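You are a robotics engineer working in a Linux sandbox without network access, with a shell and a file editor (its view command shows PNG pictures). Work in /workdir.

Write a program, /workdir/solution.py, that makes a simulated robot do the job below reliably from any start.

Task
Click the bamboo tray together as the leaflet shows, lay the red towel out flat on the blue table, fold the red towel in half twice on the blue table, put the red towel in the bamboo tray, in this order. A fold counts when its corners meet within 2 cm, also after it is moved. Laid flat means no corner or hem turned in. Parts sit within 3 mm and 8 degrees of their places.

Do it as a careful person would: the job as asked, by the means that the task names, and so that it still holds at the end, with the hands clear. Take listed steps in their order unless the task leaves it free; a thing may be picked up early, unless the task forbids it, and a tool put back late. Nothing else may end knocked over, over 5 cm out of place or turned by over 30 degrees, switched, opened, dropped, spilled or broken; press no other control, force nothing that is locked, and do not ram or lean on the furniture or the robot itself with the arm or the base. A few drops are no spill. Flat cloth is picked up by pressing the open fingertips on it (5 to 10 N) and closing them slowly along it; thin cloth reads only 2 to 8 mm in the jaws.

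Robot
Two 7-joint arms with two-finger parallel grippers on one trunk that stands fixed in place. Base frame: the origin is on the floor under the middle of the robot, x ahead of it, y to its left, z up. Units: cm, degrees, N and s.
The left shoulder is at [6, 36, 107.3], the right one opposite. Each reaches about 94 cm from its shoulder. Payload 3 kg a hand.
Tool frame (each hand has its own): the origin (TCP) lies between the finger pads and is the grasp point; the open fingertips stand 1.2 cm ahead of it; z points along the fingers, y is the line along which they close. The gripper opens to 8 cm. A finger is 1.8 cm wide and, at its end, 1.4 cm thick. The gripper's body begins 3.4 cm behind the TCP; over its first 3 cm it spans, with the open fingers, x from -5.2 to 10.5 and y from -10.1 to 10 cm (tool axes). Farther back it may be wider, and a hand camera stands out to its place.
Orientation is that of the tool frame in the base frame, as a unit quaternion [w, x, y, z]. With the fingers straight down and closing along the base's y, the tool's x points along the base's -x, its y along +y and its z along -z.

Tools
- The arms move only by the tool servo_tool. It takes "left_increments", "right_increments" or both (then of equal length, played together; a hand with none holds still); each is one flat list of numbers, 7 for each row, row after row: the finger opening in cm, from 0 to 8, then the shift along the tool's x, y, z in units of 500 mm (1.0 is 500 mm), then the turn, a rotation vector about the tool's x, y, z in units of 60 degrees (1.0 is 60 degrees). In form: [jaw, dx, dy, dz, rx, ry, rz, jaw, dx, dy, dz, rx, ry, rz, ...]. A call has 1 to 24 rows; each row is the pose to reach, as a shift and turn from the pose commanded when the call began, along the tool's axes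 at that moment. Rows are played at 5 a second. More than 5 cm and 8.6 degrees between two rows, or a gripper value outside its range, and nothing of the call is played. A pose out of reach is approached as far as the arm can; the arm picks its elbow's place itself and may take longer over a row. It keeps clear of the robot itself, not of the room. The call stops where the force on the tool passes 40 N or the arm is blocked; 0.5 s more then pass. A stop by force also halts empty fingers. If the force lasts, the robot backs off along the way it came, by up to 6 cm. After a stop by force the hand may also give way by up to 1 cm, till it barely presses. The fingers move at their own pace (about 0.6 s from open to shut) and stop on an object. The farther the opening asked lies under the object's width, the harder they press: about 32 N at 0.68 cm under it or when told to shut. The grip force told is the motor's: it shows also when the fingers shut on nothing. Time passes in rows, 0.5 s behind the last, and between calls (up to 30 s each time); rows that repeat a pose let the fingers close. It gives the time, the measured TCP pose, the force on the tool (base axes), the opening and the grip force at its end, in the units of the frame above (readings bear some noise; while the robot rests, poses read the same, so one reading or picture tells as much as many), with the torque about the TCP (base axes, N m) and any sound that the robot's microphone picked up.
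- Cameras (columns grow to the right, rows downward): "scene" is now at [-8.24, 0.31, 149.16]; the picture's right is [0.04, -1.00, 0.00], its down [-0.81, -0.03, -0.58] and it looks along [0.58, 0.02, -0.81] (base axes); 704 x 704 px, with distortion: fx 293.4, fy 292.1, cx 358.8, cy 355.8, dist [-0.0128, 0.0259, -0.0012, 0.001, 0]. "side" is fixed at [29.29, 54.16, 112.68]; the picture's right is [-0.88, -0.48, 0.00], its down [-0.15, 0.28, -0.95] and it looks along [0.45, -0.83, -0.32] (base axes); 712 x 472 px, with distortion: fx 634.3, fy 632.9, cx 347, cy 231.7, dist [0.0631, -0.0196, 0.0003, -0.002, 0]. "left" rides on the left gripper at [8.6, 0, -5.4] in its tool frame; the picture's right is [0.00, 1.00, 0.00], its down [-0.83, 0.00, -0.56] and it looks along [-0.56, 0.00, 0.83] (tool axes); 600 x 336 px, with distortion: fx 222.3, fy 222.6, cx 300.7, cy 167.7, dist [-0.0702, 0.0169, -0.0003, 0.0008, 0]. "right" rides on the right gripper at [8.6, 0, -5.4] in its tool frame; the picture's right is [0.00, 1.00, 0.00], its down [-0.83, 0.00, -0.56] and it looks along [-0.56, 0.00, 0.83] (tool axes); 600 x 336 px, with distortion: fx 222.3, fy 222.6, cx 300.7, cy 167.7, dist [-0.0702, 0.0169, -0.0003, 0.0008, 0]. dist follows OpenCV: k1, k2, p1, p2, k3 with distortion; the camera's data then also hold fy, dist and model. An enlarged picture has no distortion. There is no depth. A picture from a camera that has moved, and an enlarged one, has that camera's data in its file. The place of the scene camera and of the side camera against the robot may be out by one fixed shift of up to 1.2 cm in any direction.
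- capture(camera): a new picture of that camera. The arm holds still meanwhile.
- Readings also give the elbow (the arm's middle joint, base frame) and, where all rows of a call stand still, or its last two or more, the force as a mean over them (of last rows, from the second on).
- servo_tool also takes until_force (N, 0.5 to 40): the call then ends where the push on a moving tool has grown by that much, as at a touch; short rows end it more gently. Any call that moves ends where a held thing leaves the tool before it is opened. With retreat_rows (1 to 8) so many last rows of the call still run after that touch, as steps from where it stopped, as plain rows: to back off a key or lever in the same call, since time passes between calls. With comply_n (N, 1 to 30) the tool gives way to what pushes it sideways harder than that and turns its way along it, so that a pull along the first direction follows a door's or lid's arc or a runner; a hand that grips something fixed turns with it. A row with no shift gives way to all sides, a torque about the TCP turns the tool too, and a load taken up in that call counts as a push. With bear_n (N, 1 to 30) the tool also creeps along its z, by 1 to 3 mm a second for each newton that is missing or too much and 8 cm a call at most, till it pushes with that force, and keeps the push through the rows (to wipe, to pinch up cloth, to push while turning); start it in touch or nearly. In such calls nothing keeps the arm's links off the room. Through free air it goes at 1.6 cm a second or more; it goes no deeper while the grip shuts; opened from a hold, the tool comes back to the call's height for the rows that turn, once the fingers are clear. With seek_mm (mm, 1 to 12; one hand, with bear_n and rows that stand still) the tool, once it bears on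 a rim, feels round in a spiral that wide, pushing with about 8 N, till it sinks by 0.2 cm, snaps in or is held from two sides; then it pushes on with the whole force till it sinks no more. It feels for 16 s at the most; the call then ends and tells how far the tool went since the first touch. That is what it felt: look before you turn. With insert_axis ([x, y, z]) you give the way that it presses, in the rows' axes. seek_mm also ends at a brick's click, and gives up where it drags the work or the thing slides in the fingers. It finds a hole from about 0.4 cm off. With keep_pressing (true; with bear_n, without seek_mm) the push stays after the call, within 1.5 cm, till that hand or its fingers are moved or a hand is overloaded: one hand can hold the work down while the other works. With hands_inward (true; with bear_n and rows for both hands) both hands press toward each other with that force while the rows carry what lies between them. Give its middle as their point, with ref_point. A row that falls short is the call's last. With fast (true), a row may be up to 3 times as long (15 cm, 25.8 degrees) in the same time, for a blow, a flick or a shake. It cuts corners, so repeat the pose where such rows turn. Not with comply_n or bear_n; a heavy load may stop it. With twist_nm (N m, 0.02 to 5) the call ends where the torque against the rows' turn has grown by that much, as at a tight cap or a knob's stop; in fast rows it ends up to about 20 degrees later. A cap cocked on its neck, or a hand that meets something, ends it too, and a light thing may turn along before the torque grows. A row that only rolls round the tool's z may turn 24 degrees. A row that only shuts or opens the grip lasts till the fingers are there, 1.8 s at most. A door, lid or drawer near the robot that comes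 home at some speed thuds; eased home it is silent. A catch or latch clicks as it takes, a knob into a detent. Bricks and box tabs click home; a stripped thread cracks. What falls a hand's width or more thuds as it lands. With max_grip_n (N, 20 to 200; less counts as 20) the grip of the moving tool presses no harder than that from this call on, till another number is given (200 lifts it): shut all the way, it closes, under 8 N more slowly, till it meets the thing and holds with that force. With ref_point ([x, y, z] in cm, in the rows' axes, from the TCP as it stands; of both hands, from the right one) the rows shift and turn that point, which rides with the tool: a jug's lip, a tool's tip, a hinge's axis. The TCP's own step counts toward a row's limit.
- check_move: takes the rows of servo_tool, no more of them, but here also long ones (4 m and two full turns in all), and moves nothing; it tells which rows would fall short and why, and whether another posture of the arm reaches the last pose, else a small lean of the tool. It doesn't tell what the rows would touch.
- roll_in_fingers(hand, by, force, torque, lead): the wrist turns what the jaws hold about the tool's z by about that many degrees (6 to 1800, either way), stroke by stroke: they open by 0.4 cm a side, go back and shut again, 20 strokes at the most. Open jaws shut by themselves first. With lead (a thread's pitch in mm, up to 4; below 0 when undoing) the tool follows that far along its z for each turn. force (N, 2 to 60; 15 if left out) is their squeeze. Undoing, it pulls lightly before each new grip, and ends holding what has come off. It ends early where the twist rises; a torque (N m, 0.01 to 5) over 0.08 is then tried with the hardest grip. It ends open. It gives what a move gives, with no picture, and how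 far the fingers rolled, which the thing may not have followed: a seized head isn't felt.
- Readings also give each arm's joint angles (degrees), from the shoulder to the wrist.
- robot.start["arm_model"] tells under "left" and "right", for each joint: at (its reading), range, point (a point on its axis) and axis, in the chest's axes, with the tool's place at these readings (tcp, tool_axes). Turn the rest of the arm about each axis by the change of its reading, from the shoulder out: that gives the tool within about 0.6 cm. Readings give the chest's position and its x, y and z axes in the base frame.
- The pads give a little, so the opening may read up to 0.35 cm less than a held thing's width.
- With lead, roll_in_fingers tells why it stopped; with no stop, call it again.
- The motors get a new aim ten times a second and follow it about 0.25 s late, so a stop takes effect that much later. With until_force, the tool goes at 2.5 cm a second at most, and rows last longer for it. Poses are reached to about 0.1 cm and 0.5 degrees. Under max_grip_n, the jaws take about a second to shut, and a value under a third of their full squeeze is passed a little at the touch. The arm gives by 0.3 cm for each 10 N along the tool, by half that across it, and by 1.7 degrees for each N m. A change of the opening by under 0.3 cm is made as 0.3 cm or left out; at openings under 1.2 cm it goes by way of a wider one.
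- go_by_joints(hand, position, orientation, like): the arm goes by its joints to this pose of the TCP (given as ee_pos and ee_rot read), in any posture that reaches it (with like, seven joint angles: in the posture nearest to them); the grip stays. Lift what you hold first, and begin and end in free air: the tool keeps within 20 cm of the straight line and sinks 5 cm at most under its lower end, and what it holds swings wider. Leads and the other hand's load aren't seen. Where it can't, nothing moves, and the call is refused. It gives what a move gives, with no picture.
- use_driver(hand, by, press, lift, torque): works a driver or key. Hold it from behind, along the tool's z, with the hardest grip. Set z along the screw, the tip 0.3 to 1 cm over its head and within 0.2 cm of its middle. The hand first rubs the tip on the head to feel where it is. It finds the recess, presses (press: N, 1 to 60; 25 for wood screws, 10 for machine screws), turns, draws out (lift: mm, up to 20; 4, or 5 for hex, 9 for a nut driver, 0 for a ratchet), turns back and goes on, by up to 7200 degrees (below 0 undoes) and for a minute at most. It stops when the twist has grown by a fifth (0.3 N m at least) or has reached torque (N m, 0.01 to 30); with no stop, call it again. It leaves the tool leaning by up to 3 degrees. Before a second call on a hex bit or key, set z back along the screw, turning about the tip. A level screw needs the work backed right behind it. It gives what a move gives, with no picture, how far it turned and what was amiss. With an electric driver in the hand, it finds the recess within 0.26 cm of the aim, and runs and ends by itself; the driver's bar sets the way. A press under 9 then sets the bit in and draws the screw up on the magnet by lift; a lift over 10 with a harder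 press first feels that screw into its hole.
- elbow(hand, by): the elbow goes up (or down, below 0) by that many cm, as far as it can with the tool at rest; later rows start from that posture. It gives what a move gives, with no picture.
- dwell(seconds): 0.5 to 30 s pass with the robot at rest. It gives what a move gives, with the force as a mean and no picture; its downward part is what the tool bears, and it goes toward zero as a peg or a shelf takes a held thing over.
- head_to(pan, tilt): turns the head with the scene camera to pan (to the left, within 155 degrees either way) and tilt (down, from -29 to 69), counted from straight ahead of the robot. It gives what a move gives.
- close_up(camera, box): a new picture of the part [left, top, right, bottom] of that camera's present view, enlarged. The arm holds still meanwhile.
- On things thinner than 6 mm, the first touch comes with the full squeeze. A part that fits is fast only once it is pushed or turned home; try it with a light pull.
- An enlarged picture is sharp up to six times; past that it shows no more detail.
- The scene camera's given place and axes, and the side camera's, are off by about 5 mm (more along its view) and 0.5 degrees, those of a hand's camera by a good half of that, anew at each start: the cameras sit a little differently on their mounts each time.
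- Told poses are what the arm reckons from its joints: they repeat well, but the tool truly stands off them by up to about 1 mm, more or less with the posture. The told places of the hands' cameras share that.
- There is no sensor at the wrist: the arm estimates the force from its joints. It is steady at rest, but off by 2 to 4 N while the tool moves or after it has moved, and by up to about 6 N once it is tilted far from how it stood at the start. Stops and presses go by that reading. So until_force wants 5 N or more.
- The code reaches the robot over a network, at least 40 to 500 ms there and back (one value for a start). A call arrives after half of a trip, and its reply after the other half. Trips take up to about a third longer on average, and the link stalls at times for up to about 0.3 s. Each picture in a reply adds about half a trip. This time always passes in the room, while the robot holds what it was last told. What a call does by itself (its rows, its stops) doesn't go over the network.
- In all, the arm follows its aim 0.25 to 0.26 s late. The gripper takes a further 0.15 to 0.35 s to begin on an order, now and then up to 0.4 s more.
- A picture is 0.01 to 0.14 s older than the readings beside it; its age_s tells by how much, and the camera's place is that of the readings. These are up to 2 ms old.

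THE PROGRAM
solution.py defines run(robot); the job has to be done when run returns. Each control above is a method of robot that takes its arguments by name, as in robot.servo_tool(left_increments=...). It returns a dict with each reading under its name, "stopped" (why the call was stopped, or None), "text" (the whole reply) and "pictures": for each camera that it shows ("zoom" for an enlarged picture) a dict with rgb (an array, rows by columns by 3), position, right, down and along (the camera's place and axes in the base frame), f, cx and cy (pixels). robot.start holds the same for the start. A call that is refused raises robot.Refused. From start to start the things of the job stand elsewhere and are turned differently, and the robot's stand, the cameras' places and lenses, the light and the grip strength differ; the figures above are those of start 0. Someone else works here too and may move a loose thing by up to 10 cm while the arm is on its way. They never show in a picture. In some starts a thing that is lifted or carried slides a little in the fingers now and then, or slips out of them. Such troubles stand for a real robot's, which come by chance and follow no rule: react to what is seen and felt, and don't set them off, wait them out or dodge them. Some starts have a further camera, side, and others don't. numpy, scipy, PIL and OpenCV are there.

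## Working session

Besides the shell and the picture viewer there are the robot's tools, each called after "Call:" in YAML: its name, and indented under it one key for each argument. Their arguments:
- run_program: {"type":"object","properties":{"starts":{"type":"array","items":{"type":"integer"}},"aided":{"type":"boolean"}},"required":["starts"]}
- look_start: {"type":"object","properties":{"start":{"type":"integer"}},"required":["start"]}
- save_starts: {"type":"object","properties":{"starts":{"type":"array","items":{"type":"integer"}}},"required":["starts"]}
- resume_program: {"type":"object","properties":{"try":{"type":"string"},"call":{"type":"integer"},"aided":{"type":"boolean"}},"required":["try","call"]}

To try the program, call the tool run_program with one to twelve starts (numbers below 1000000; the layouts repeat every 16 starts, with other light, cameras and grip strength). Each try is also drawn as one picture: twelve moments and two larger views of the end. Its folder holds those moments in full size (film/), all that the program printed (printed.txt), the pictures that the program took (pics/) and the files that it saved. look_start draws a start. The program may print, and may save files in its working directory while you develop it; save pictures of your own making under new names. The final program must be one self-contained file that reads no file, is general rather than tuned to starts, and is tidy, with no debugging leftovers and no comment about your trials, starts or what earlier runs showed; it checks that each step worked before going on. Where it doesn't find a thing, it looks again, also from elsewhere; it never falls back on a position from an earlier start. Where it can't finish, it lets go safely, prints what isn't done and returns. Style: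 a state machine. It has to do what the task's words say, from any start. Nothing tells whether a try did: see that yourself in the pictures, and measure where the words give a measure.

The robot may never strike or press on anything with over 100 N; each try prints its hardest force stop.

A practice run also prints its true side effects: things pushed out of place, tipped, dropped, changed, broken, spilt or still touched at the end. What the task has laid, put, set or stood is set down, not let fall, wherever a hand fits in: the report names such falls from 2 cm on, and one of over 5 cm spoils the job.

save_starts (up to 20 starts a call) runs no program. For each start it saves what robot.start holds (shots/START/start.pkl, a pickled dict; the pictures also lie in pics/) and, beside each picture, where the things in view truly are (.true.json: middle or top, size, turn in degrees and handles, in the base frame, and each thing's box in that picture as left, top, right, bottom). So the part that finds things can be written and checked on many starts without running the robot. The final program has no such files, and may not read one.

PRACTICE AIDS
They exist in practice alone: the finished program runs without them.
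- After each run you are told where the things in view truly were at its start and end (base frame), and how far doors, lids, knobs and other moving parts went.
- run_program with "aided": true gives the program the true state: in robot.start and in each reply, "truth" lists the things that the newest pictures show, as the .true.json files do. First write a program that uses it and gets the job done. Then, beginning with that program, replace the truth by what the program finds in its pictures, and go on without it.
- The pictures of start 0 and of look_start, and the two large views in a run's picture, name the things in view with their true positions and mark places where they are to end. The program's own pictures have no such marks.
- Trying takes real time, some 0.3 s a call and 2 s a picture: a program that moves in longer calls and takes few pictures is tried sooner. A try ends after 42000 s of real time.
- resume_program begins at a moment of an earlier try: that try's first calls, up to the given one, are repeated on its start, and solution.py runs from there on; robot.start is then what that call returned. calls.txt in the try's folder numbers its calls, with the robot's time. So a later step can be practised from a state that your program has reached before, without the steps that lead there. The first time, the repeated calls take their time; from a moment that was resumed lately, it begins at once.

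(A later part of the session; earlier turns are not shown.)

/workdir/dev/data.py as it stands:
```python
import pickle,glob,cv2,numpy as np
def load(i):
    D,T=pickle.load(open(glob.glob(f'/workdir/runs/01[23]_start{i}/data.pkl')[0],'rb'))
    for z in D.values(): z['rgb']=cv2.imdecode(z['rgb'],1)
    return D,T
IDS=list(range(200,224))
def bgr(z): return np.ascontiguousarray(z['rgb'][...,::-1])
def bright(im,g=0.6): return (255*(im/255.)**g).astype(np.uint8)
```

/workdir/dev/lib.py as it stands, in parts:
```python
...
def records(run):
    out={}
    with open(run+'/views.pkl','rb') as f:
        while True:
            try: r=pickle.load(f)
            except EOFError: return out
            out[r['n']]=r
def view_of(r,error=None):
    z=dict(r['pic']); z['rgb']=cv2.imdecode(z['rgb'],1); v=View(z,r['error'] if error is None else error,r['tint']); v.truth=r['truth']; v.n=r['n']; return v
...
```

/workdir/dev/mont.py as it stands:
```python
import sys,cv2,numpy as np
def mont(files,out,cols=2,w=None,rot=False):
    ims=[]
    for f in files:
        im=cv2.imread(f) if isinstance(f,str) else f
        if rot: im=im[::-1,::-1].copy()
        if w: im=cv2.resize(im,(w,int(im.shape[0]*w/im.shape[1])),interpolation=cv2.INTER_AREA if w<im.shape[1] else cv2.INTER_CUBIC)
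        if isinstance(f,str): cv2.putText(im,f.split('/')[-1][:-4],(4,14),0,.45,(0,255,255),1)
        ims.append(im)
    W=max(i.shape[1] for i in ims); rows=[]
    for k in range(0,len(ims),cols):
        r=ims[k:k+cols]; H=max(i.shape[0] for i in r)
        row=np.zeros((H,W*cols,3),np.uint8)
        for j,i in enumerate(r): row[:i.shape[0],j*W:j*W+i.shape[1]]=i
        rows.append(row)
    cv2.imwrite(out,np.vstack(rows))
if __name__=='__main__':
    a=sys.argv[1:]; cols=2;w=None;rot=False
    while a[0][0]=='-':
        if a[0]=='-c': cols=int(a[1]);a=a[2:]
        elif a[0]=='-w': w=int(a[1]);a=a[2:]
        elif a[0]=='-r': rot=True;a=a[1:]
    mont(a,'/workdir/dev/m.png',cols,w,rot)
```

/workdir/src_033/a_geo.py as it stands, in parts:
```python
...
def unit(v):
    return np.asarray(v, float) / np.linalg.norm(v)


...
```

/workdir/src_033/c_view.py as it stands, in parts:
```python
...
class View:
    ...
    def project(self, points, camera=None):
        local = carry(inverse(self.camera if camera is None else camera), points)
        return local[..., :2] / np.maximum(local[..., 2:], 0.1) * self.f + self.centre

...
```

```bash
cd /workdir/dev; cat lib.py | head -60; cat ed.py; cat cr.py; cat flat.py; cat sumc.py
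```

```text
import glob,sys,os
sys.path.insert(0,'/workdir/dev')
for _f in sorted(glob.glob('/workdir/src/[a-y]_*.py')): exec(compile(open(_f).read(),_f,'exec'))
from data import *
from mont import mont
def thing(T,name): return [t for t in T if t['name']==name and ('centre' in t or name=='blue table')]
NAMES={'board':'back board','block':'name block','rail':'black side rail'}
np.set_printoptions(precision=2,suppress=True,linewidth=200)
def draw(v,items,k=1,g=0.7):
    im=cv2.resize(bright(v.rgb[...,::-1],g),None,fx=k,fy=k,interpolation=cv2.INTER_CUBIC)
    for sh,pose in items:
        _,uv,_,w=v.outline(sh,pose)
        for p,ww in zip(uv,w): cv2.circle(im,tuple(np.round(((p+.5)*k-.5)*16).astype(int)),12,(0,255,0) if ww>.9 else (0,200,255),-1,cv2.LINE_AA,4)
    return im
def crop(v,im,pt,r,k=1):
    c=v.project(np.array(pt,float))*k; s=r*v.scale(np.array(pt,float))*k
    return cv2.getRectSubPix(im,(int(2*s),int(2*s)),tuple(map(float,c)))
import pickle
def lastrun(start=None):
    return sorted(glob.glob('/workdir/runs/*_start%s'%('*' if start is None else start)))[-1]
def records(run):
    out={}
    with open(run+'/views.pkl','rb') as f:
        while True:
            try: r=pickle.load(f)
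            except EOFError: return out
            out[r['n']]=r
def view_of(r,error=None):
    z=dict(r['pic']); z['rgb']=cv2.imdecode(z['rgb'],1); v=View(z,r['error'] if error is None else error,r['tint']); v.truth=r['truth']; v.n=r['n']; return v
def log(*a): print(*['%.2f'%x if isinstance(x,(float,np.floating)) else x for x in a])
exec(open('/workdir/dev/devtools.py').read().split('DEVNAMES')[0].join(['','']) if 0 else 'DEVNAMES'+open('/workdir/dev/devtools.py').read().split('DEVNAMES',1)[1])
def held_records(run):
    H={}
    with open(run+'/held.pkl','rb') as f:
        while True:
            try: h=pickle.load(f); H[h[0]]=h
            except EOFError: return H
class FakeArms:
    def __init__(s,r): s.r=r
    def pose(s,h): return s.r['pose'][h]
    def width(s,h): return s.r['width'][h]
def sub(f,a,b):
    f='/workdir/src/'+f; s=open(f).read(); assert s.count(a)==1,(f,s.count(a),a); open(f,'w').write(s.replace(a,b))
def between(f,a,b,new):
    f='/workdir/src/'+f; s=open(f).read(); i=s.index(a); j=s.index(b,i+1) if b else len(s); open(f,'w').write(s[:i]+new+s[j:])
"""cr.py RUN start:n ...: the unrectified towel, cropped and enlarged"""
from lib import *
ims=[]
for x in sys.argv[2:]:
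    s,x=x.split(':'); R=records(f'/workdir/runs/{sys.argv[1]}_start{s}')
    for n in x.split(','):
        r=R[int(n)]; im=bright(cv2.imdecode(r['pic']['rgb'],1)[...,::-1],.7).copy()
        if r['camera']=='scene':
            v=view_of(r); m=cv2.morphologyEx((v.colour('towel')>.5).astype(np.uint8),cv2.MORPH_CLOSE,np.ones((21,21))); c=max(cv2.findContours(m,0,1)[0],key=cv2.contourArea); x0,y0,w,h=cv2.boundingRect(c)
            im=im[max(0,y0-15):y0+h+15,max(0,x0-15):x0+w+15]
        im=cv2.resize(im,(500,460),interpolation=cv2.INTER_CUBIC); cv2.putText(im,f'{s}:{n}',(4,18),0,.6,(0,255,255),2); ims.append(im)
mont(ims,'/workdir/dev/m.png',4,500)
"""flat.py RUN start:n,n ... : rectified scene views of the towel (x up, y left), hand views as they are"""
from lib import *
a=sys.argv[2:]; w=460;c=4
if '-w' in a: k=a.index('-w'); w=int(a[k+1]); del a[k:k+2]
if '-c' in a: k=a.index('-c'); c=int(a[k+1]); del a[k:k+2]
ims=[]
for x in a:
    s,x=x.split(':'); R=records(f'/workdir/runs/{sys.argv[1]}_start{s}')
    for n in x.split(','):
        r=R[int(n)]; im=bright(cv2.imdecode(r['pic']['rgb'],1)[...,::-1],.7).copy()
        t=[t for t in r['truth'] if t['name']=='red towel']
        if r['camera']=='scene' and t and t[0]['top_z']<90 and abs(r['pose']['left'][1,3]-50)<2:
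            v=view_of(r); C=np.array(t[0]['own_corners']); m=(C.max(0)+C.min(0))/2 if np.ptp(C,axis=0).max()>8 else np.array(t[0]['centre'])
            P=grid(m[0]+np.linspace(23,-23,414),m[1]+np.linspace(31,-31,558),[74.2]).reshape(414,558,3)
            im=cv2.remap(im,v.project(P).astype(np.float32),None,cv2.INTER_CUBIC)
            for k,q in enumerate(C): cv2.putText(im,str(k),(int((m[1]+31-q[1])*9)-4,int((m[0]+23-q[0])*9)+4),0,.45,(0,255,0),1)
        elif r['camera']=='scene': im=im[int(im.shape[0]*.2):int(im.shape[0]*.94)]
        cv2.putText(im,f'{s}:{n}',(4,18),0,.6,(0,255,255),2); ims.append(im)
mont(ims,'/workdir/dev/m.png',c,w)
"""sumc.py run [starts]: one line per cloth step"""
import sys,glob,re
for d in sorted(glob.glob(f'/workdir/runs/{sys.argv[1]}_start*'),key=lambda d:int(d.split('start')[1])%16):
    s=d.split('start')[1]
    if sys.argv[2:] and s not in sys.argv[2:]: continue
    L=open(d+'/log.txt').read(); A,_,C=L.partition('CLOTH begins')
    print('#####',s,'L%d'%(int(s)%16),*re.findall('variant (.*)',A),'asm',A[-9:].strip(),'slips',A.count('slipped'),'troubles',A.count('TROUBLE'),end='\n  ')
    for l in C.split('\n'):
        l=l[7:].strip()
        if l.startswith('towel'): m=re.match(r'towel (\d+) (\S+) \[(.*?)\]',l); print(f'<{m[1]}:{m[2]}',*['%.0f'%float(x) for x in m[3].split()],end='> ')
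        elif l.startswith('seen') and 'GAPS' in l: g=[x for x in eval(l.split('GAPS')[1]) if x<8]; print('g%.1f'%max(g),end=' ')
        elif l.startswith('hold'): m=re.search(r'Hold\(\[\s*(\S+)\s+(\S+).*?way (\S+) span (\S+) \((\d+)',l); print('%s(%.0f,%.0f w%s s%s)'%('X' if m[5]=='90' else 'O',float(m[1]),float(m[2]),m[3],m[4][:2]),end=' ')
        elif l.startswith('stretched'): print('span',l.split()[1][:4],end=' ')
        elif l.startswith('hem'): print('hem',l.split('[')[1].split(']')[0],end=' ')
        elif l.startswith('pinch'): print('p'+'/'.join(re.findall(r'\), ([\d.]+)\)',l)),end=' ')
        elif l.startswith('clamped'): print('c'+'/'.join(re.findall(r'\(([\d.]+), array',l)),end=' ')
        elif l.startswith('=='): n=l.split()[1]; print(('\n  ' if n in('spread','fold','recover') else '')+n.upper(),end=' ')
        elif l.startswith(('TROUBLE','CAPPED','gave','Traceback')): print(l[:70],end=' ')
        elif l.startswith('FINAL'): print('FINAL',l.split('GAPS')[-1][-40:],end=' ')
        elif l.startswith('END'): print('END',l.split()[2][:4],end='')
    print()
```

```bash
cd /workdir/dev; for s in 304 311 317; do echo "## $s"; grep -n -A12 "== fold " ../runs/033_start$s/log.txt | grep -E "crease|towel|seen|peek" | cut -c1-260 | head -8; grep -B4 "== fold " ../runs/033_start$s/log.txt | grep -E "towel|seen" | cut -c1-260; done
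```

```text
## 304
123- 383.9   crease Hold([69.55 22.92 74.95] way -3 span 31.3 (180, 180) lean [-19.   1. -19.   1.]) bow 0.76
128- 406.0    peek 43 [array([85.14, 22.04, 74.91]), array([53.91, 23.71, 75.03])] [49.4, 1.2, 74.1, 85.0, -0.8, 74.1, 87.8, 44.6, 74.1, 52.3, 46.7, 74.1] 76.30 0.95
129- 417.1    peek 44 [array([81.94, -0.34, 74.92]), array([50.36, -0.26, 74.99])] [47.1, 22.4, 74.1, 82.6, 22.8, 74.1, 83.2, 22.5, 74.2, 47.7, 22.6, 74.2] 76.30 0.52 GAPS [35.5, 36.1, 0.7, 0.6, 34.9, 35.5]
131- 432.3   towel 45 0.51 [24.26 35.75 24.3  35.  ] [3.25 0.88 4.31 3.12] 0.87
132- 432.3    seen [48.18 22.75 48.93 -1.5  84.68 -1.25 83.18 23.  ] true [47.1, 22.4, 74.1, 82.5, 23.0, 74.1, 83.1, 22.7, 74.2, 47.7, 22.6, 74.2] 75.80 0.53 GAPS [35.4, 36.0, 0.7, 0.6, 34.8, 35.4]
 383.9   towel 42 1.03 [49.09 35.32 49.84 35.28] [3.44 0.   2.38 1.88] 1.06
 383.9    seen [52.68 48.5  49.68 -0.5  84.93 -2.75 87.93 47.  ] true [49.6, -1.1, 74.1, 84.7, -3.1, 74.1, 88.0, 46.7, 74.1, 52.4, 48.8, 74.1] 74.20 1.00
## 311
175- 464.0   crease Hold([54.35 14.54 74.95] way -1 span 30.8 (180, 180) lean [-19.   0. -19.   0.]) bow -0.69
180- 482.4    peek 55 [array([69.68, 14.24, 74.93]), array([38.9 , 14.82, 74.98])] [72.2, -8.3, 74.1, 36.9, -7.7, 74.1, 37.2, 37.3, 74.5, 72.5, 36.9, 74.1] 76.40 0.92
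181- 491.6    peek 56 [array([71.23, -7.48, 74.86]), array([40.04, -7.53, 74.94])] [74.3, 14.4, 74.1, 39.0, 15.1, 74.1, 38.2, 15.2, 74.5, 73.5, 15.3, 74.2] 76.20 0.51 GAPS [35.3, 36.1, 0.9, 1.2, 34.5, 35.3]
183- 501.5   towel 57 0.51 [23.51 35.26 24.75 34.5 ] [2.94 3.5  2.88 5.62] 0.76
184- 501.5    seen [38.73 15.25 38.23 -8.25 73.48 -9.25 73.23 15.5 ] true [74.2, 14.6, 74.1, 39.0, 15.1, 74.1, 38.2, 15.2, 74.5, 73.4, 15.5, 74.2] 75.80 0.51 GAPS [35.2, 36.0, 0.9, 1.2, 34.4, 35.2]
 464.0   towel 54 1.00 [49.01 35.01 49.   34.26] [2.06 1.31 0.06 1.81] 0.66
 464.0    seen [ 38.23  39.5   37.23  -9.5   72.23 -10.25  72.48  38.75] true [72.2, -10.1, 74.1, 37.1, -9.8, 74.1, 37.5, 39.2, 74.5, 72.2, 39.2, 74.1] 74.90 1.00
## 317
183- 532.6   crease Hold([59.63 12.21 74.95] way 0 span 31.5 (180, 180) lean [-19.  -0. -19.  -0.]) bow -0.57
188- 547.6    peek 56 [array([75.37, 12.31, 74.86]), array([43.89, 12.14, 75.02])] [77.9, 34.9, 74.1, 42.6, 35.1, 74.1, 42.1, -10.2, 74.1, 77.1, -10.5, 74.6] 76.30 0.93
189- 557.2    peek 57 [array([76.77, -3.94, 74.94]), array([44.98, -4.04, 74.92])] [79.5, 18.8, 74.2, 44.2, 19.0, 74.2, 43.9, 18.5, 74.2, 78.9, 18.2, 74.1] 76.40 0.50 GAPS [35.3, 35.6, 0.6, 0.9, 34.7, 35.0]
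190- 568.8   towel 58 0.52 [24.77 36.75 24.5  35.5 ] [1.94 1.19 5.06 0.5 ] 0.94
191- 568.8    seen [44.38 19.25 43.38 -5.5  80.13 -5.75 79.88 18.75] true [79.4, 18.8, 74.2, 44.2, 19.0, 74.2, 43.9, 18.5, 74.2, 78.8, 18.1, 74.1] 75.70 0.52 GAPS [35.2, 35.5, 0.6, 0.9, 34.6, 34.9]
 532.6   towel 55 1.02 [49.   35.25 48.75 35.5 ] [0.88 2.   2.94 1.  ] 1.00
 532.6    seen [ 42.63  36.75  42.38 -12.25  77.63 -12.    78.13  36.75] true [77.7, 37.0, 74.1, 42.6, 36.9, 74.1, 42.4, -12.6, 74.1, 77.4, -12.6, 74.5] 74.70 1.00
```

```bash
cd /workdir/dev; for s in 307 309 311 314 317; do echo "## $s"; grep -A14 "== fold_again" ../runs/033_start$s/log.txt | grep -E " out |peek|seen|clamped" | cut -c8-270 | sed 's/GAPS.*//; s/array//g' | head -7;  done
```

```text
## 307
  clamped [(0.29, ([2.2, 0.6, 7.3])), (0.31, ([ 1.5, -1.8,  5.2]))] [40.44 17.28 74.83]
   peek 58 [([40.44, 17.28, 74.83]), ([40.45, -2.82, 74.82])] [39.0, 18.6, 76.2, 73.3, 18.3, 74.1, 73.2, 18.0, 74.3, 38.9, 18.9, 76.5] 76.60 0.51 
  out 59 2.50 [68.92 17.23 87.96] tail [43.95 19.5  74.  ] [42.65 -5.02 74.  ] [68.6, 18.5, 90.1, 44.2, 19.5, 74.3, 44.3, 19.2, 74.1, 68.6, 18.8, 90.2] 90.20 0.39 
   peek 60 [([46.49, 17.45, 75.82]), ([45.47, -2.58, 75.83])] [45.3, 18.8, 77.5, 44.4, 19.6, 74.3, 44.5, 19.3, 74.1, 45.3, 19.1, 77.7] 78.00 0.25 
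   seen [44.26 19.25 42.26 -4.75 61.01 -4.5  62.76 20.  ] true [44.0, 19.3, 74.3, 44.4, 19.6, 74.3, 44.6, 19.3, 74.1, 44.0, 19.6, 74.5] 78.00 0.26 
## 309
  clamped [(0.32, ([1.6, 1.3, 8.2])), (0.29, ([ 1.9, -0.4,  4.4]))] [35.64 13.15 74.74]
   peek 50 [([35.64, 13.15, 74.74]), ([35.68, -6.75, 74.87])] [33.7, 14.4, 76.7, 67.9, 14.8, 74.1, 68.5, 14.5, 74.2, 34.0, 14.8, 76.4] 76.70 0.52 
  out 51 2.50 [64.24 13.02 88.13] tail [38.98 15.75 74.  ] [37.78 -9.17 74.  ] [63.7, 14.3, 90.9, 39.4, 15.7, 74.3, 39.2, 15.6, 74.1, 63.9, 14.7, 90.4] 90.90 0.40 
   peek 52 [([41.57, 13.8 , 75.83]), ([40.62, -6.3 , 75.82])] [39.9, 15.1, 78.0, 39.3, 15.7, 74.4, 39.0, 15.6, 74.1, 40.3, 15.5, 77.7] 78.00 0.26 
   seen [39.27 15.5  37.77 -8.75 55.52 -8.75 57.27 16.75] true [38.1, 15.5, 74.2, 39.3, 15.7, 74.2, 39.1, 15.6, 74.1, 38.8, 15.8, 74.5] 77.70 0.27 
## 311
  clamped [(0.3, ([1.8, 1.5, 4.8])), (0.3, ([ 5.2,  0.4, 14.6]))] [35.69 13.48 74.79]
   peek 59 [([35.69, 13.48, 74.79]), ([35.7 , -6.36, 74.95])] [69.2, 15.4, 74.1, 34.5, 14.7, 75.7, 33.8, 14.6, 76.6, 68.3, 16.4, 74.2] 76.70 0.51 
  out 60 2.50 [64.12 13.55 87.91] tail [38.03 15.91 74.  ] [38.7  -8.94 74.  ] [37.8, 14.5, 74.1, 63.8, 14.7, 89.4, 63.7, 14.7, 90.3, 39.0, 15.9, 74.1] 90.40 0.39 
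   peek 61 [([40.81, 14.08, 75.85]), ([41.21, -5.84, 75.88])] [36.8, 14.3, 74.2, 39.8, 15.3, 77.0, 39.2, 15.2, 77.8, 38.0, 15.8, 74.1] 78.20 0.26 
   seen [37.23 14.25 39.48 -8.75 57.48 -6.75 56.23 17.75] true [36.8, 14.3, 74.1, 38.6, 15.5, 74.4, 38.1, 15.6, 74.8, 38.0, 15.9, 74.1] 78.20 0.27 
## 314
  clamped [(0.3, ([2.6, 2.6, 8.3])), (0.29, ([ 1.4, -0.9,  9.7]))] [40.61 16.83 74.78]
   peek 48 [([40.61, 16.83, 74.78]), ([40.68, -3.2 , 74.96])] [74.4, 18.6, 74.1, 39.6, 18.2, 75.7, 38.8, 17.9, 76.7, 73.1, 19.5, 74.3] 76.70 0.52 
  out 49 2.50 [68.98 16.99 87.86] tail [42.83 19.25 74.  ] [43.61 -5.5  74.  ] [42.7, 18.1, 74.1, 68.7, 18.4, 89.3, 68.6, 18.1, 90.4, 44.1, 19.2, 74.1] 90.40 0.39 
   peek 50 [([45.41, 17.45, 75.99]), ([46.19, -2.67, 75.85])] [41.7, 17.9, 74.1, 44.5, 18.8, 77.1, 43.9, 18.5, 78.1, 43.1, 19.1, 74.1] 78.20 0.26 
   seen [41.88 17.75 44.38 -5.5  62.38 -3.5  61.13 20.75] true [41.7, 17.9, 74.1, 43.3, 19.1, 74.3, 42.8, 19.0, 74.6, 43.1, 19.1, 74.1] 78.20 0.26 
   seen [39.13 18.   38.88 -4.25 57.13 -4.   57.38 20.25] true [38.1, 18.2, 73.9, 39.7, 19.3, 74.3, 39.2, 19.2, 74.6, 39.5, 19.3, 74.0] 78.10 0.26 
## 317
  clamped [(0.26, ([ 0.7, -1.6, -0.3])), (0.3, ([3.2, 0.7, 5.3]))] [40.52 17.05 74.63]
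   peek 60 [([40.52, 17.05, 74.63]), ([40.59, -3.35, 74.76])] [73.9, 20.2, 74.2, 39.1, 18.4, 76.0, 39.2, 17.8, 75.8, 73.7, 19.3, 74.1] 76.20 0.52 
  out 61 2.50 [69.14 17.16 87.93] tail [43.52 21.09 74.  ] [42.84 -3.94 74.  ] [43.9, 21.1, 74.2, 68.8, 18.6, 89.8, 68.8, 17.9, 89.8, 43.9, 19.9, 74.5] 89.80 0.40 
   peek 62 [([46.06, 19.06, 75.99]), ([45.58, -1.36, 75.92])] [43.0, 21.1, 74.2, 45.0, 20.5, 77.3, 44.9, 19.9, 77.3, 42.9, 19.9, 74.4] 77.50 0.27 
   seen [42.88 20.75 42.88 -3.25 61.13 -3.75 61.38 20.75] true [42.9, 20.8, 74.2, 44.0, 20.6, 74.6, 43.8, 20.1, 74.6, 42.8, 19.6, 74.5] 76.50 0.26 
```

```bash
cd /workdir/dev; python3 cr.py 033 307:60 309:52 311:61 314:50 317:62 304:48 308:60 305:50 2>&1 | tail -3; for s in 304 308 305; do grep -A6 "== fold_again" ../runs/033_start$s/log.txt | grep -E "peek" | cut -c1-20; done
```

```text
 471.3    peek 47 [a
 490.8    peek 49 [a
 554.5    peek 56 [a
 570.8    peek 58 [a
 323.8    peek 39 [a
 338.3    peek 41 [a
```

```bash
cd /workdir/dev; python3 cr.py 033 307:60 309:52 311:61 314:50 317:62 304:49 308:58 305:41 2>&1 | tail -3
```

```text
(no output)
```

View /workdir/dev/m.png

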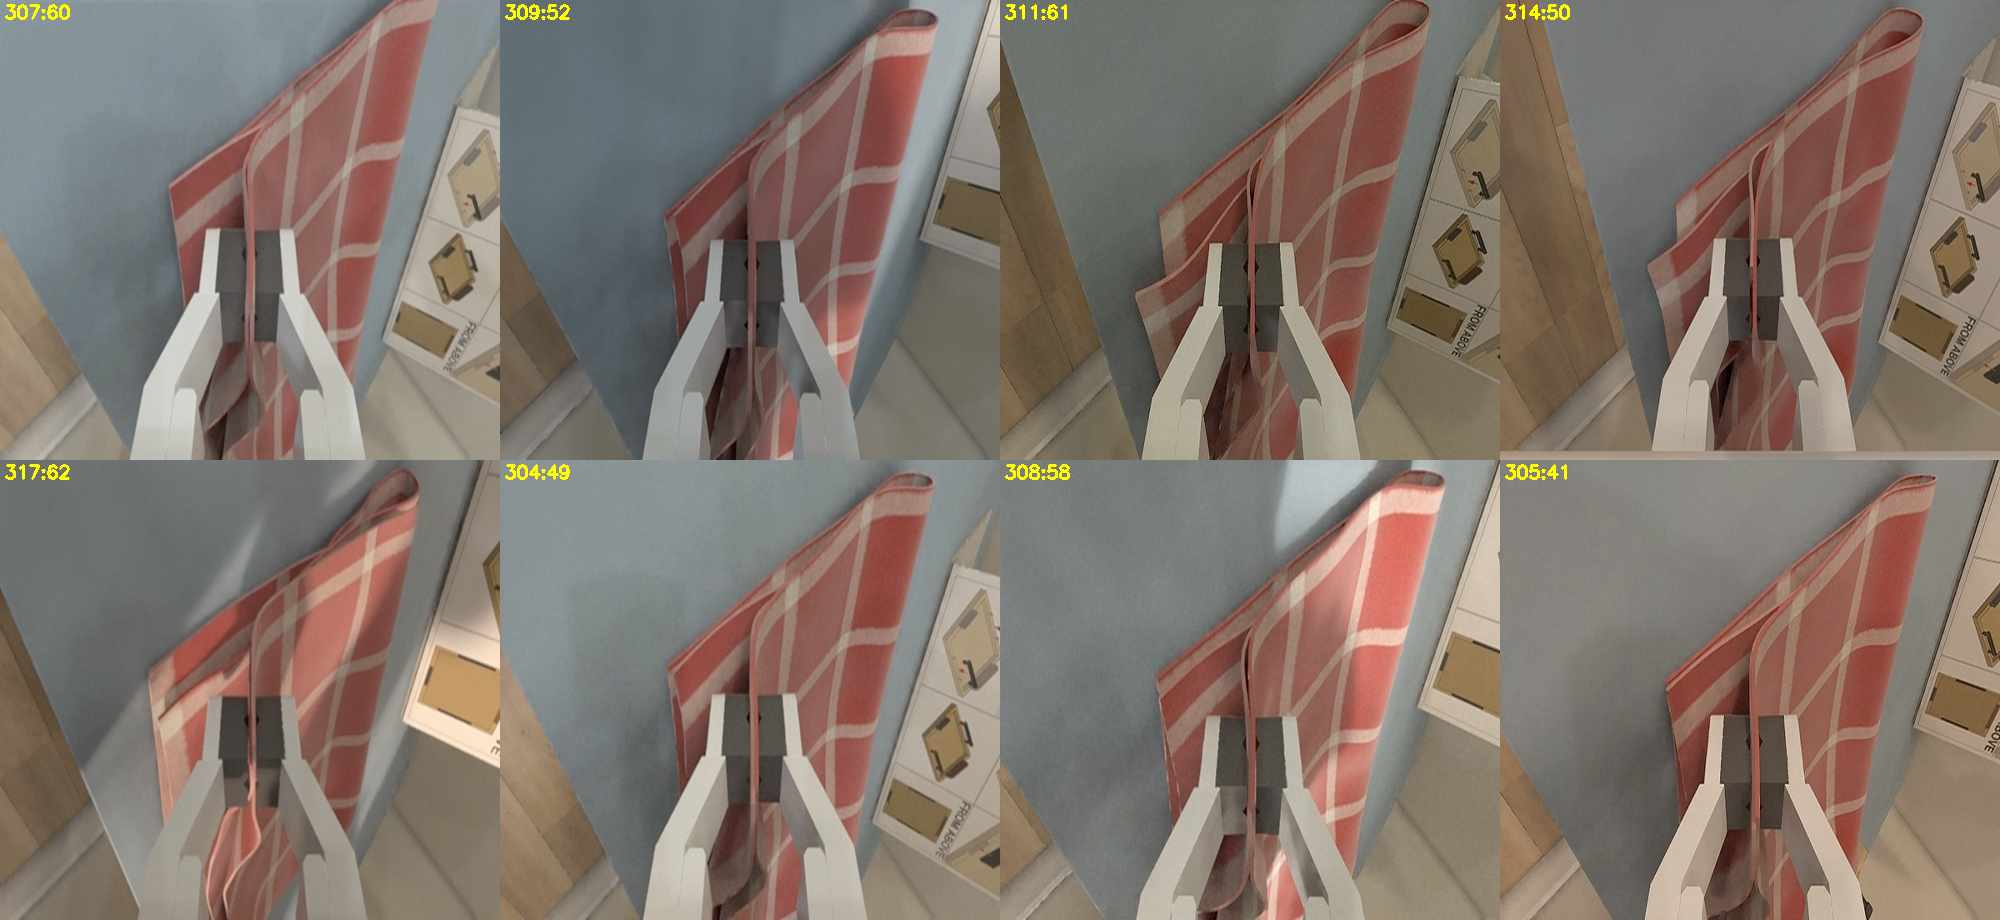

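```bash
cd /workdir/dev; python3 f1.py 024 025 026 027 028 029 030 031 032 2>&1 | awk '{ $7=""; print }' | sed 's/drawn.*|/|/' | grep -v "face +1+1" | cut -c1-150; echo; python3 f1.py 030 031 032 2>&1 | sed 's/drawn.*|/|/' | grep "face +1+1" | cut -c1-150
```

```text
024 244 face +1-1 off far/near  0.05] inset [ 1.80 3.10] n 2 0.23/0.0 | top-bot dy 0.2 0.9 dx 0.8
024 246 face -1+1 off far/near  0.33 0.26] inset [ 1.60 1.60] n 1 0.22/0.25 | top-bot dy 0.0 -0.2 dx -1.4
027 262 face -1-1 off far/near  0.01 0.32] inset [-0.20 3.00] n 1 0.29/0.24 | top-bot dy 0.4 -0.2 dx -0.9
027 269 face -1-1 off far/near  0.02 0.33] inset [ 0.30 3.40] n 1 0.35/0.24 | top-bot dy 1.0 0.9 dx -0.5
030 276 face +1-1 off far/near  0.24 -0.22] inset [ 1.70 1.50] n 1 0.46/0.27 | top-bot dy 45.3 45.1 dx 0.6

032 288 face +1+1 off far/near [ 0.31 -0.22] inset [ 1.60  2.80] n 1 0.28/0.28 | top-bot dy  -0.2   0.4 dx 0.8
032 289 face +1+1 off far/near [ 0.51 -0.33] inset [ 3.10  2.80] n 2 0.16/0.23 | top-bot dy  -4.0   0.3 dx 3.4
032 290 face +1+1 off far/near [ 0.21 -0.43] inset [ 1.20  2.70] n 1 0.28/0.28 | top-bot dy  -0.3   0.5 dx 1.0
032 291 face +1+1 off far/near [ 0.61 -0.68] inset [ 1.90  2.60] n 1 0.27/0.24 | top-bot dy  -0.1   2.8 dx 1.8
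032 293 face +1+1 off far/near [ 0.27 -0.80] inset [ 1.30  3.10] n 1 0.23/0.25 | top-bot dy   0.0   3.2 dx 2.9
032 296 face +1+1 off far/near [ 0.36 -0.22] inset [ 1.40  2.60] n 1 0.28/0.22 | top-bot dy  -0.3   0.5 dx 0.9
032 300 face +1+1 off far/near [ 0.26 -0.63] inset [ 0.80  3.20] n 1 0.22/0.22 | top-bot dy  -0.4   0.3 dx 1.1
032 302 face +1+1 off far/near [ 0.31 -0.48] inset [ 1.80  2.50] n 1 0.27/0.29 | top-bot dy  -0.2   0.3 dx 0.8
```

```bash
cd /workdir/dev; cat > fl2.py <<'E'
from lib import *
ims=[]
for x in sys.argv[2:]:
    s,n=x.split(':'); r=records(f'/workdir/runs/{sys.argv[1]}_start{s}')[int(n)]; v=view_of(r)
    C=np.array([t for t in r['truth'] if t['name']=='red towel'][0]['own_corners']); m=C.mean(0)
    u=unit(C[2]+C[3]-C[0]-C[1]); u*=np.sign(u[1]); w=np.cross(u,Z); k=17
    A,B=np.meshgrid(np.arange(27*k,-27*k,-1)/k,np.arange(20*k,-20*k,-1)/k)
    P=m+A[...,None]*u+B[...,None]*w; P[...,2]=74.2
    im=cv2.remap(bright(v.rgb[...,::-1],.7).copy(),v.project(P).astype(np.float32),None,cv2.INTER_CUBIC)
    px=lambda q:(int((27-(q-m)@u)*k),int((20-(q-m)@w)*k))
    for i in range(4): cv2.line(im,px(C[i]),px(C[(i+1)%4]),(0,255,0),1); cv2.putText(im,str(i),px(C[i]),0,.6,(0,255,255),2)
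    cv2.line(im,px((C[1]+C[2])/2),px((C[0]+C[3])/2),(255,0,0),1); cv2.putText(im,x,(60,18),0,.6,(0,255,255),2); ims.append(im)
mont(ims,'/workdir/dev/m.png',2,918)
E
python3 fl2.py 033 304:42 311:54 317:55 314:$(grep -B4 "== fold " ../runs/033_start314/log.txt | grep towel | tail -1 | awk '{print $3}')
```

```text
(no output)
```

View /workdir/dev/m.png

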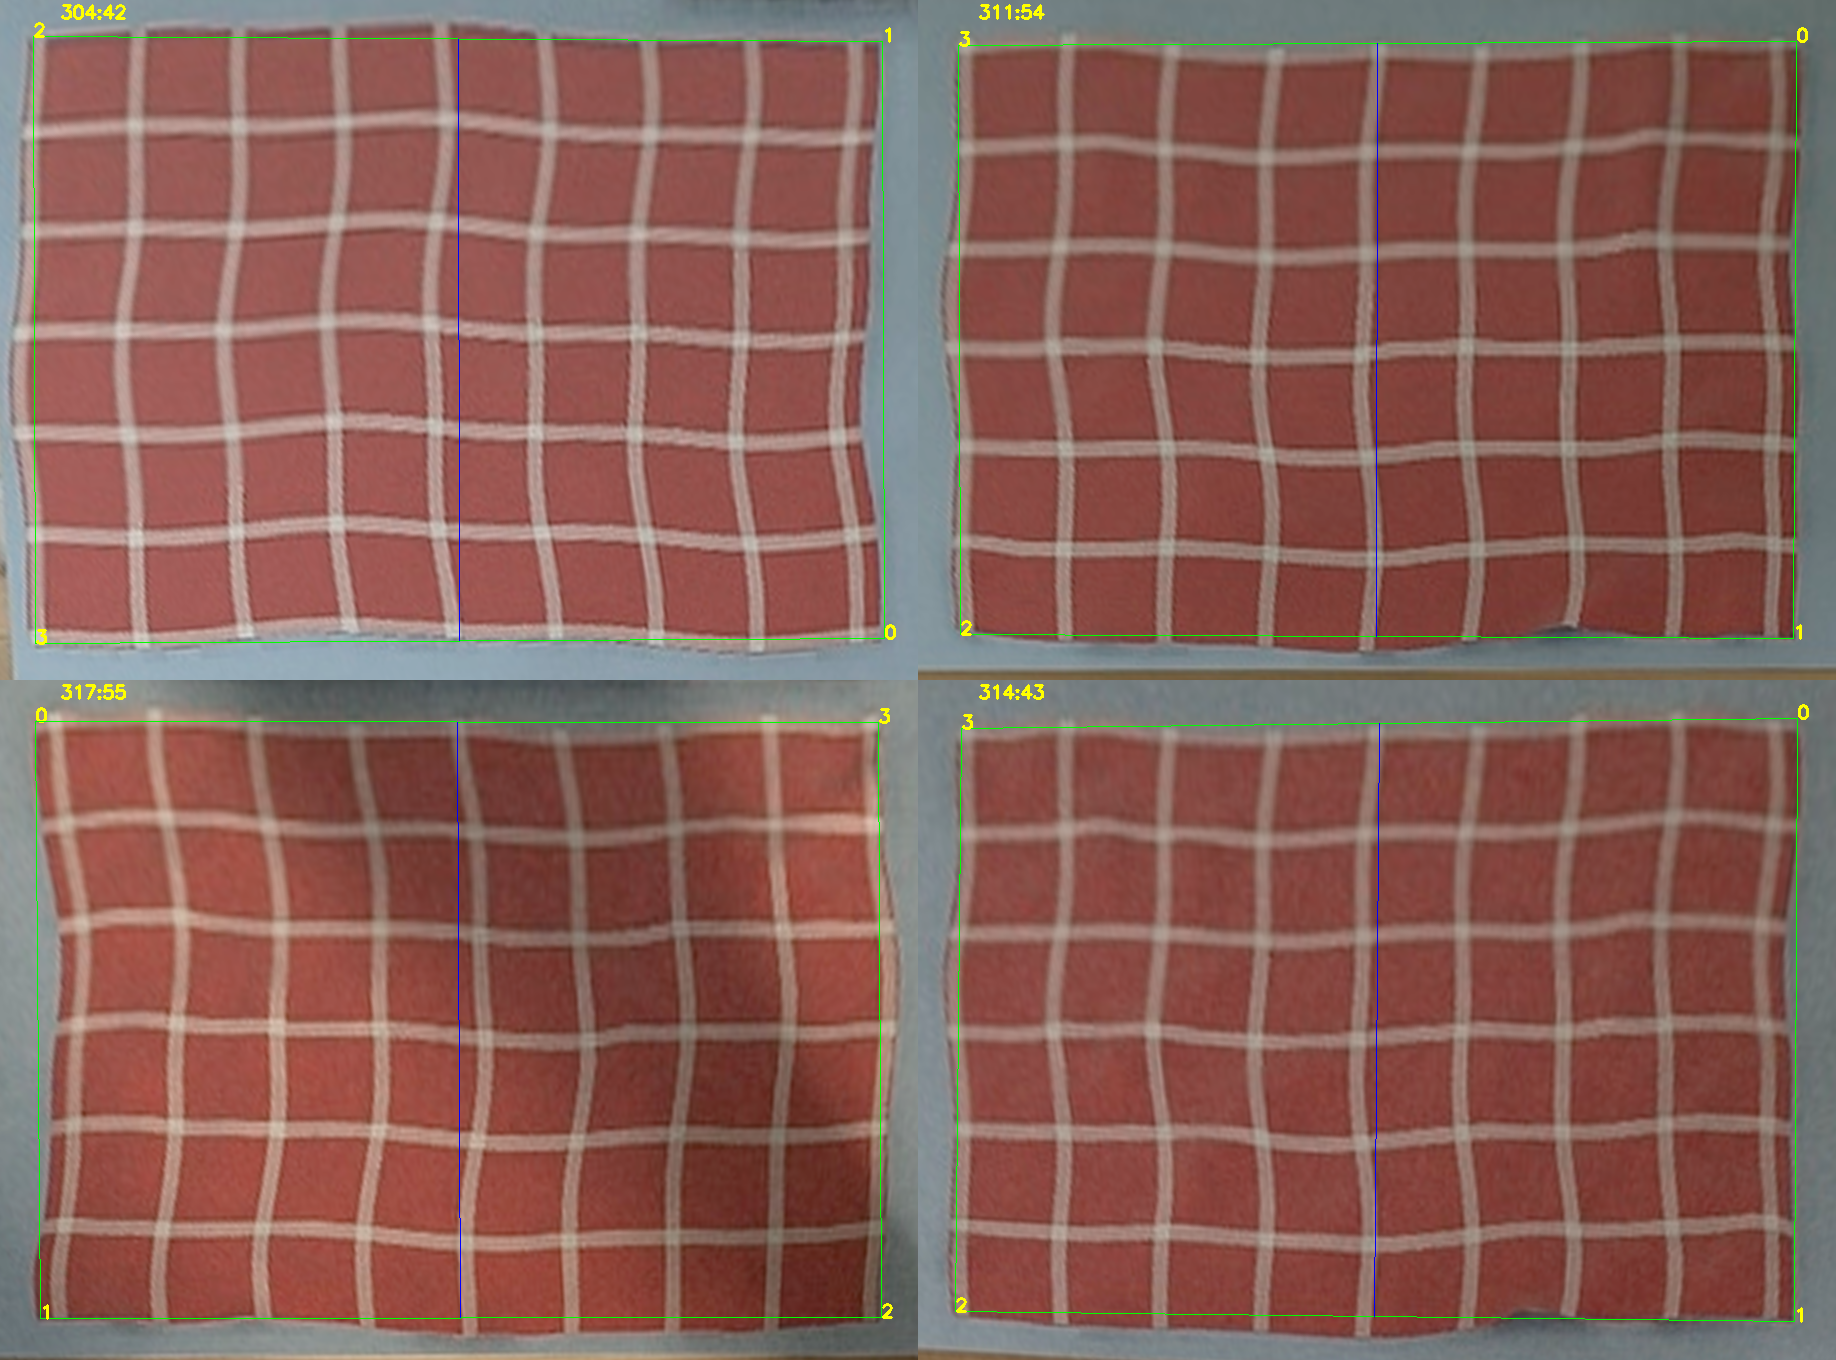

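```bash
cd /workdir/dev; A=""; for s in 304 307 308 309 311 314 317 305; do n=$(grep -A12 "== fold " ../runs/033_start$s/log.txt | grep peek | sed -n 2p | awk '{print $3}'); A="$A $s:$n"; done; python3 cr.py 033 $A
```

```text
(no output)
```

View /workdir/dev/m.png

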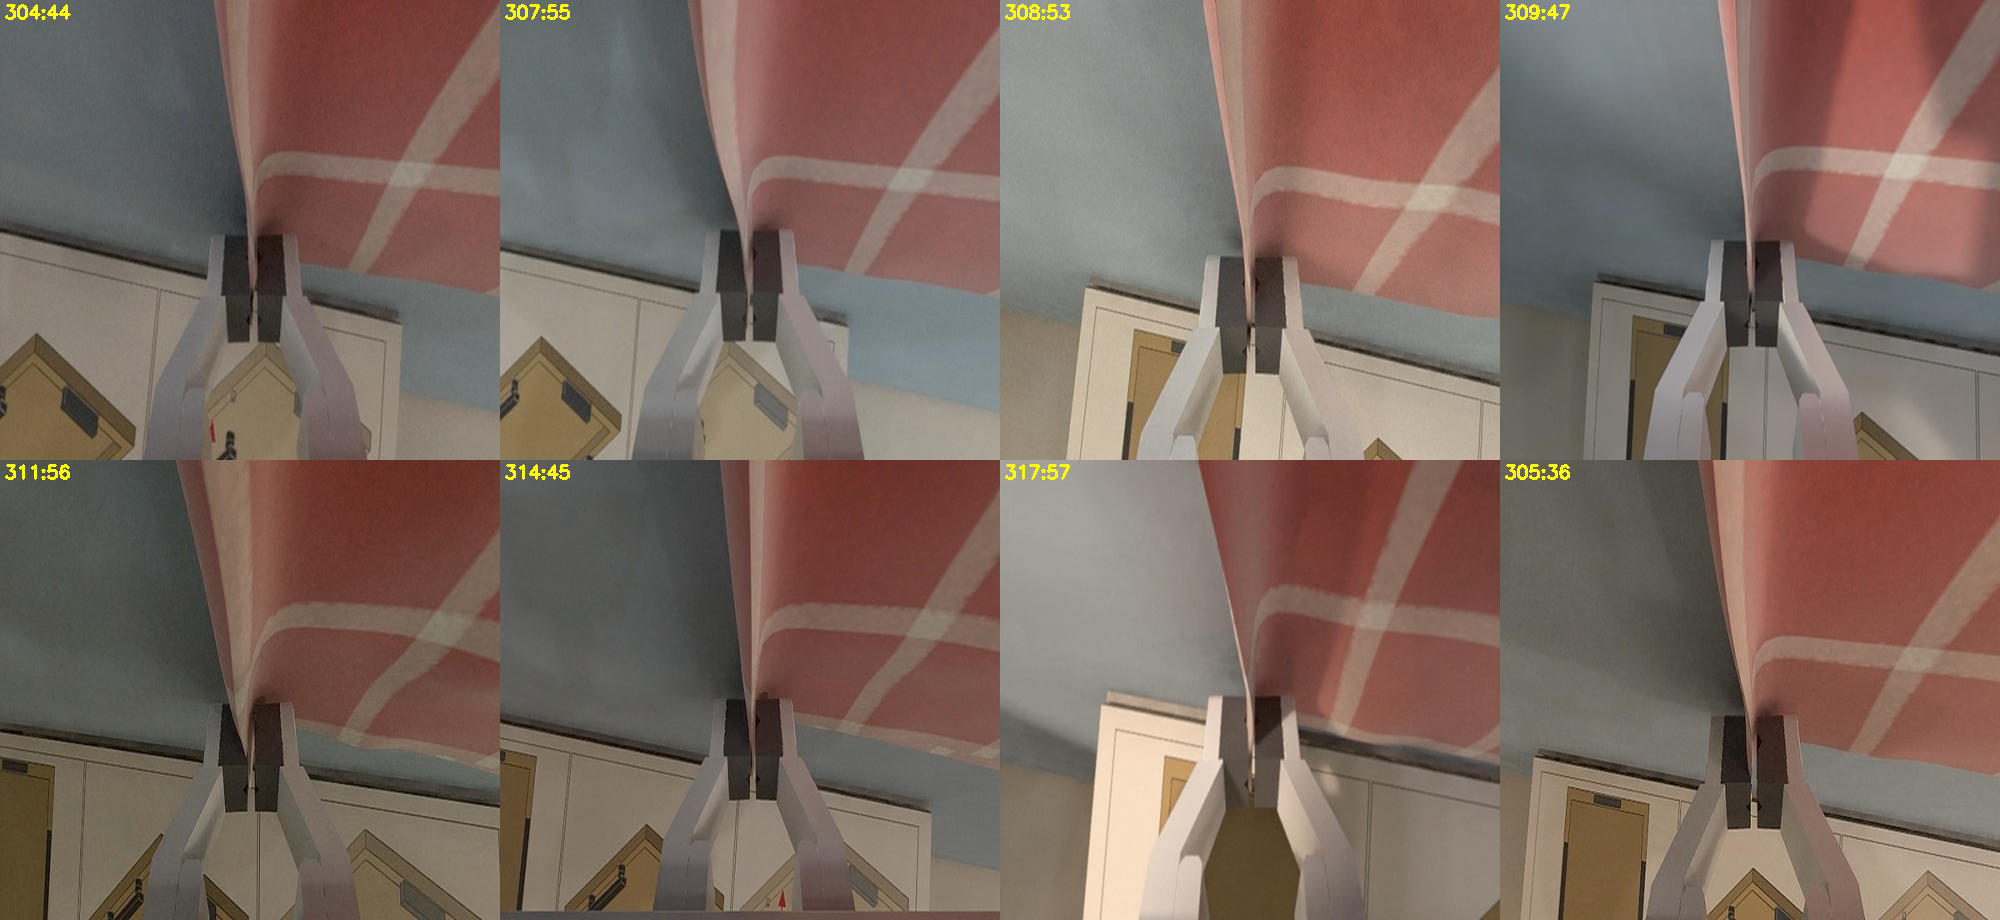

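```bash
cd /workdir/dev; cat kin.py; cat k6.py; cat ../src/g_place.py | sed -n 1,75p
```

```text
import numpy as np,pickle
from scipy.spatial.transform import Rotation as Rot
class Arm:
    def __init__(s,m,chest):
        s.at=np.radians(m['at']); s.lim=np.radians(m['range']); s.P=np.array(m['point'])+chest; s.A=np.array(m['axis']); s.A/=np.linalg.norm(s.A,axis=1)[:,None]
        s.tcp=np.array(m['tcp'])+chest; s.R=np.array(m['tool_axes']).T
    def fk(s,q):
        R=np.eye(3);t=np.zeros(3);P=[];A=[]
        for i in range(7):
            P.append(R@s.P[i]+t);A.append(R@s.A[i])
            Ri=Rot.from_rotvec(s.A[i]*(q[i]-s.at[i])).as_matrix()
            t=R@(s.P[i]-Ri@s.P[i])+t;R=R@Ri
        return R@s.tcp+t,R@s.R,np.array(P),np.array(A)
    def ik(s,p,R,q,it=60,center=0.0):
        q=q.copy()
        for k in range(it):
            pc,Rc,P,A=s.fk(q)
            e=np.r_[(p-pc)/30,Rot.from_matrix(R@Rc.T).as_rotvec()]
            if np.abs(e).max()<1e-3 and (center==0 or k>it//2): return q,True
            J=np.vstack([np.cross(A,pc-P).T/30,A.T])
            Ji=J.T@np.linalg.inv(J@J.T+1e-3*np.eye(6))
            dq=Ji@e
            if center:
                u=(q-s.lim.mean(1))/(np.ptp(s.lim,axis=1)/2); dq+=(np.eye(7)-Ji@J)@(-center*u**5)
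            dq*=min(1,0.4/np.abs(dq).max())
            q=np.clip(q+dq,s.lim[:,0],s.lim[:,1])
        return q,np.abs(e).max()<3e-3
    def margin(s,q): return np.degrees(np.minimum(q-s.lim[:,0],s.lim[:,1]-q).min())
def arms(i=0):
    st=pickle.load(open(f'/workdir/shots/{i}/start.pkl','rb'))
    return {h:Arm(st['arm_model'][h],np.array(st['chest position'])) for h in('left','right')}
from kin import *
import subprocess,glob
exec(''.join(l for f in sorted(glob.glob('/workdir/src/[a-z]_*.py')) for l in open(f) if '#DEV' not in l))
A=arms(); np.set_printoptions(precision=0,suppress=True,linewidth=200)
L=[38,23,7,157,-134,47,87]; R=[19,24,23,158,-134,52,82]
def track(holds,q0):
    out={}
    for hand,q in zip(HANDS,q0):
        a=A[hand]; q=np.radians(q); prev=holds[0].pose(hand); worst=99; fail=None
        for i,h in enumerate(holds):
            P=h.pose(hand); n=max(1,int((apart(prev,P)/[5,10]).max()+1))
            for k in range(n):
                Q=prev@motion(difference(prev,P)*(k+1)/n); q,ok=a.ik(Q[:3,3],Q[:3,:3],q,14,0.05)
                if not ok: q,ok=a.ik(Q[:3,3],Q[:3,:3],q,30,0)
                if not ok and fail is None: fail=i
                worst=min(worst,a.margin(q))
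            prev=P
        out[hand]=(fail,round(worst),np.degrees(q).round().astype(int).tolist(),round(max(np.linalg.norm(outreach(hand,h.pose(hand))) for h in holds)))
    return out
for front in (30.3,35.3,40.3,45.3):
  lean=37+8*ramp(front,30.5,35); middle=.73*front-21
  for span in (30.8,45.3):
    for y in (0,4):
        h=Hold(np.array([front-2.5,y,TOP-3])+turn(Y,-lean)[:3,0]*3.25,90,span,OUTWARD,-lean*X)
        print(front,span,'scoop',y,track([h]*4,(L,R)))
    high=airborne(h.at(front+10,3,TOP+50)); up=[h,h,h.at(front+3,z=TOP+20,lean=-15*X),high]
    across = high.at(front + 19.3, z=TOP + 1.2, way=0)
    manners = [(airborne(across.at(y=y)), Y) for y in (33, 30.5, 28)]
    manners += [(easiest(across.at(y=y)), -Y) for y in (-3, -0.5, -5.5)]
    manners += [(high.at(front + 4.5, middle + 2, TOP + 1.9, lean=-38 * X), -X)]
    for end,way in manners if span<40 else manners[-1:]:
        there,down=laying(high,end,way,47.4 if span<40 else 33); beyond=end.at(*(end.middle+3.5*way))
        print('   ',end.middle,way,track(up+there+down+[beyond],(L,R)),'lean start',there[-1].lean.ravel())


# ---------------------------------------------------------------- the workplace

# The leaflet's steps: the part and where it sits in the tray's frame.
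SITES = [("board", shift(15.4, 0, FLOOR) @ turn(Z, 90)),
         ("block", shift(-15.4, 0, FLOOR) @ turn(Z, 90)),
         ("rail", shift(0, 11.7, RIM)),
         ("rail", shift(0, -11.7, RIM))]
SURE = 1.0                      # score of a thing that is seen well
HALF_TURN = turn(Z, 180)


class Workplace:
    """What is known of the table and the things on it, and the states that find them."""

    def __init__(self, robot):
        self.arms = Arms(robot)
        self.eyes = Eyes(robot, self.arms)
        self.table = self.leaflet = self.tray = None
        self.seated = []            # indices of the sites that are done
        self.loose = []             # (kind, pose) of the parts on the table, the next one first
        self.held = None            # pose of the held part in the frame of the right tool

    @property
    def front(self):
        return self.table[0, 3]

    def bare(self, points, margin):
        """Which points lie on the table, in front of the leaflet or beside it."""
        local = carry(inverse(self.leaflet), points)
        return on_table(self.table, points, margin) & ((local[..., 0] < -margin) | (np.abs(local[..., 1]) > 23 + margin))

    def seated_parts(self):
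        return [(SHAPES[SITES[k][0]], self.tray @ SITES[k][1]) for k in self.seated]

    def surroundings(self, loose):
        return [(BEHIND_LEAFLET, self.leaflet)] + [(SHAPES[kind], pose) for kind, pose in loose]

    def obstacles(self):
        """All that a hand must keep clear of, but for the next part."""
        return self.surroundings(self.loose[1:]) + [(TRAY_WALLS, self.tray)] + self.seated_parts()

    def own_hand(self):
        return Shape(fingers(self.arms.width("right")), pitch=2), self.arms.pose("right")

    def look_round(self):
        """Find the table, the leaflet and the tray with the scene camera."""
        self.arms.park(jaw=8.0)
        for pan, tilt in ((0, 42), (-12, 46), (8, 38)):
            self.eyes.aim_head(pan, tilt)
            view = self.eyes.scene((26, 118), (-84, 74))
            self.table, table_score = find_table(view)
            self.leaflet, _ = find_leaflet(view, self.table)
            self.tray, tray_score = find_tray(view, self.table)
            log("table", table_score, spot(self.table), "tray", tray_score)  #DEV
            if table_score > 0.5 and tray_score > SURE:
                return self.calibrate
        raise Trouble("the table and the tray are not in sight")

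    def tray_in(self, view, hidden_by=()):
        """The tray's pose in a view, near its last one or as far off as someone may have moved it."""
        found = [search(view, TRAY, [self.tray @ turn(Z, yaw) for yaw in np.linspace(-1.5 * reach, 1.5 * reach, count)],
                        cells((-reach, reach + 0.1), (-reach, reach + 0.1), step), view.colour("tray"), step, 1, hidden_by)
                 for reach, count, step in ((2, 5, 0.25), (12, 13, 0.6))]
        pose, score = max(found, key=lambda item: item[1])
        log("  tray in view", view.n, score, difference(self.tray, pose)[[0, 1, 5]], versus(view, "tray", pose))  #DEV
        if score < SURE:
            raise Trouble("the tray is not where it was")
        return pose

    def follow_tray(self):
        """Check with the scene camera whether the tray still stands where it did."""
        x, y, _ = spot(self.tray)
        pose = self.tray_in(self.eyes.scene((x - 30, x + 30), (y - 30, y + 30)), self.seated_parts())
```

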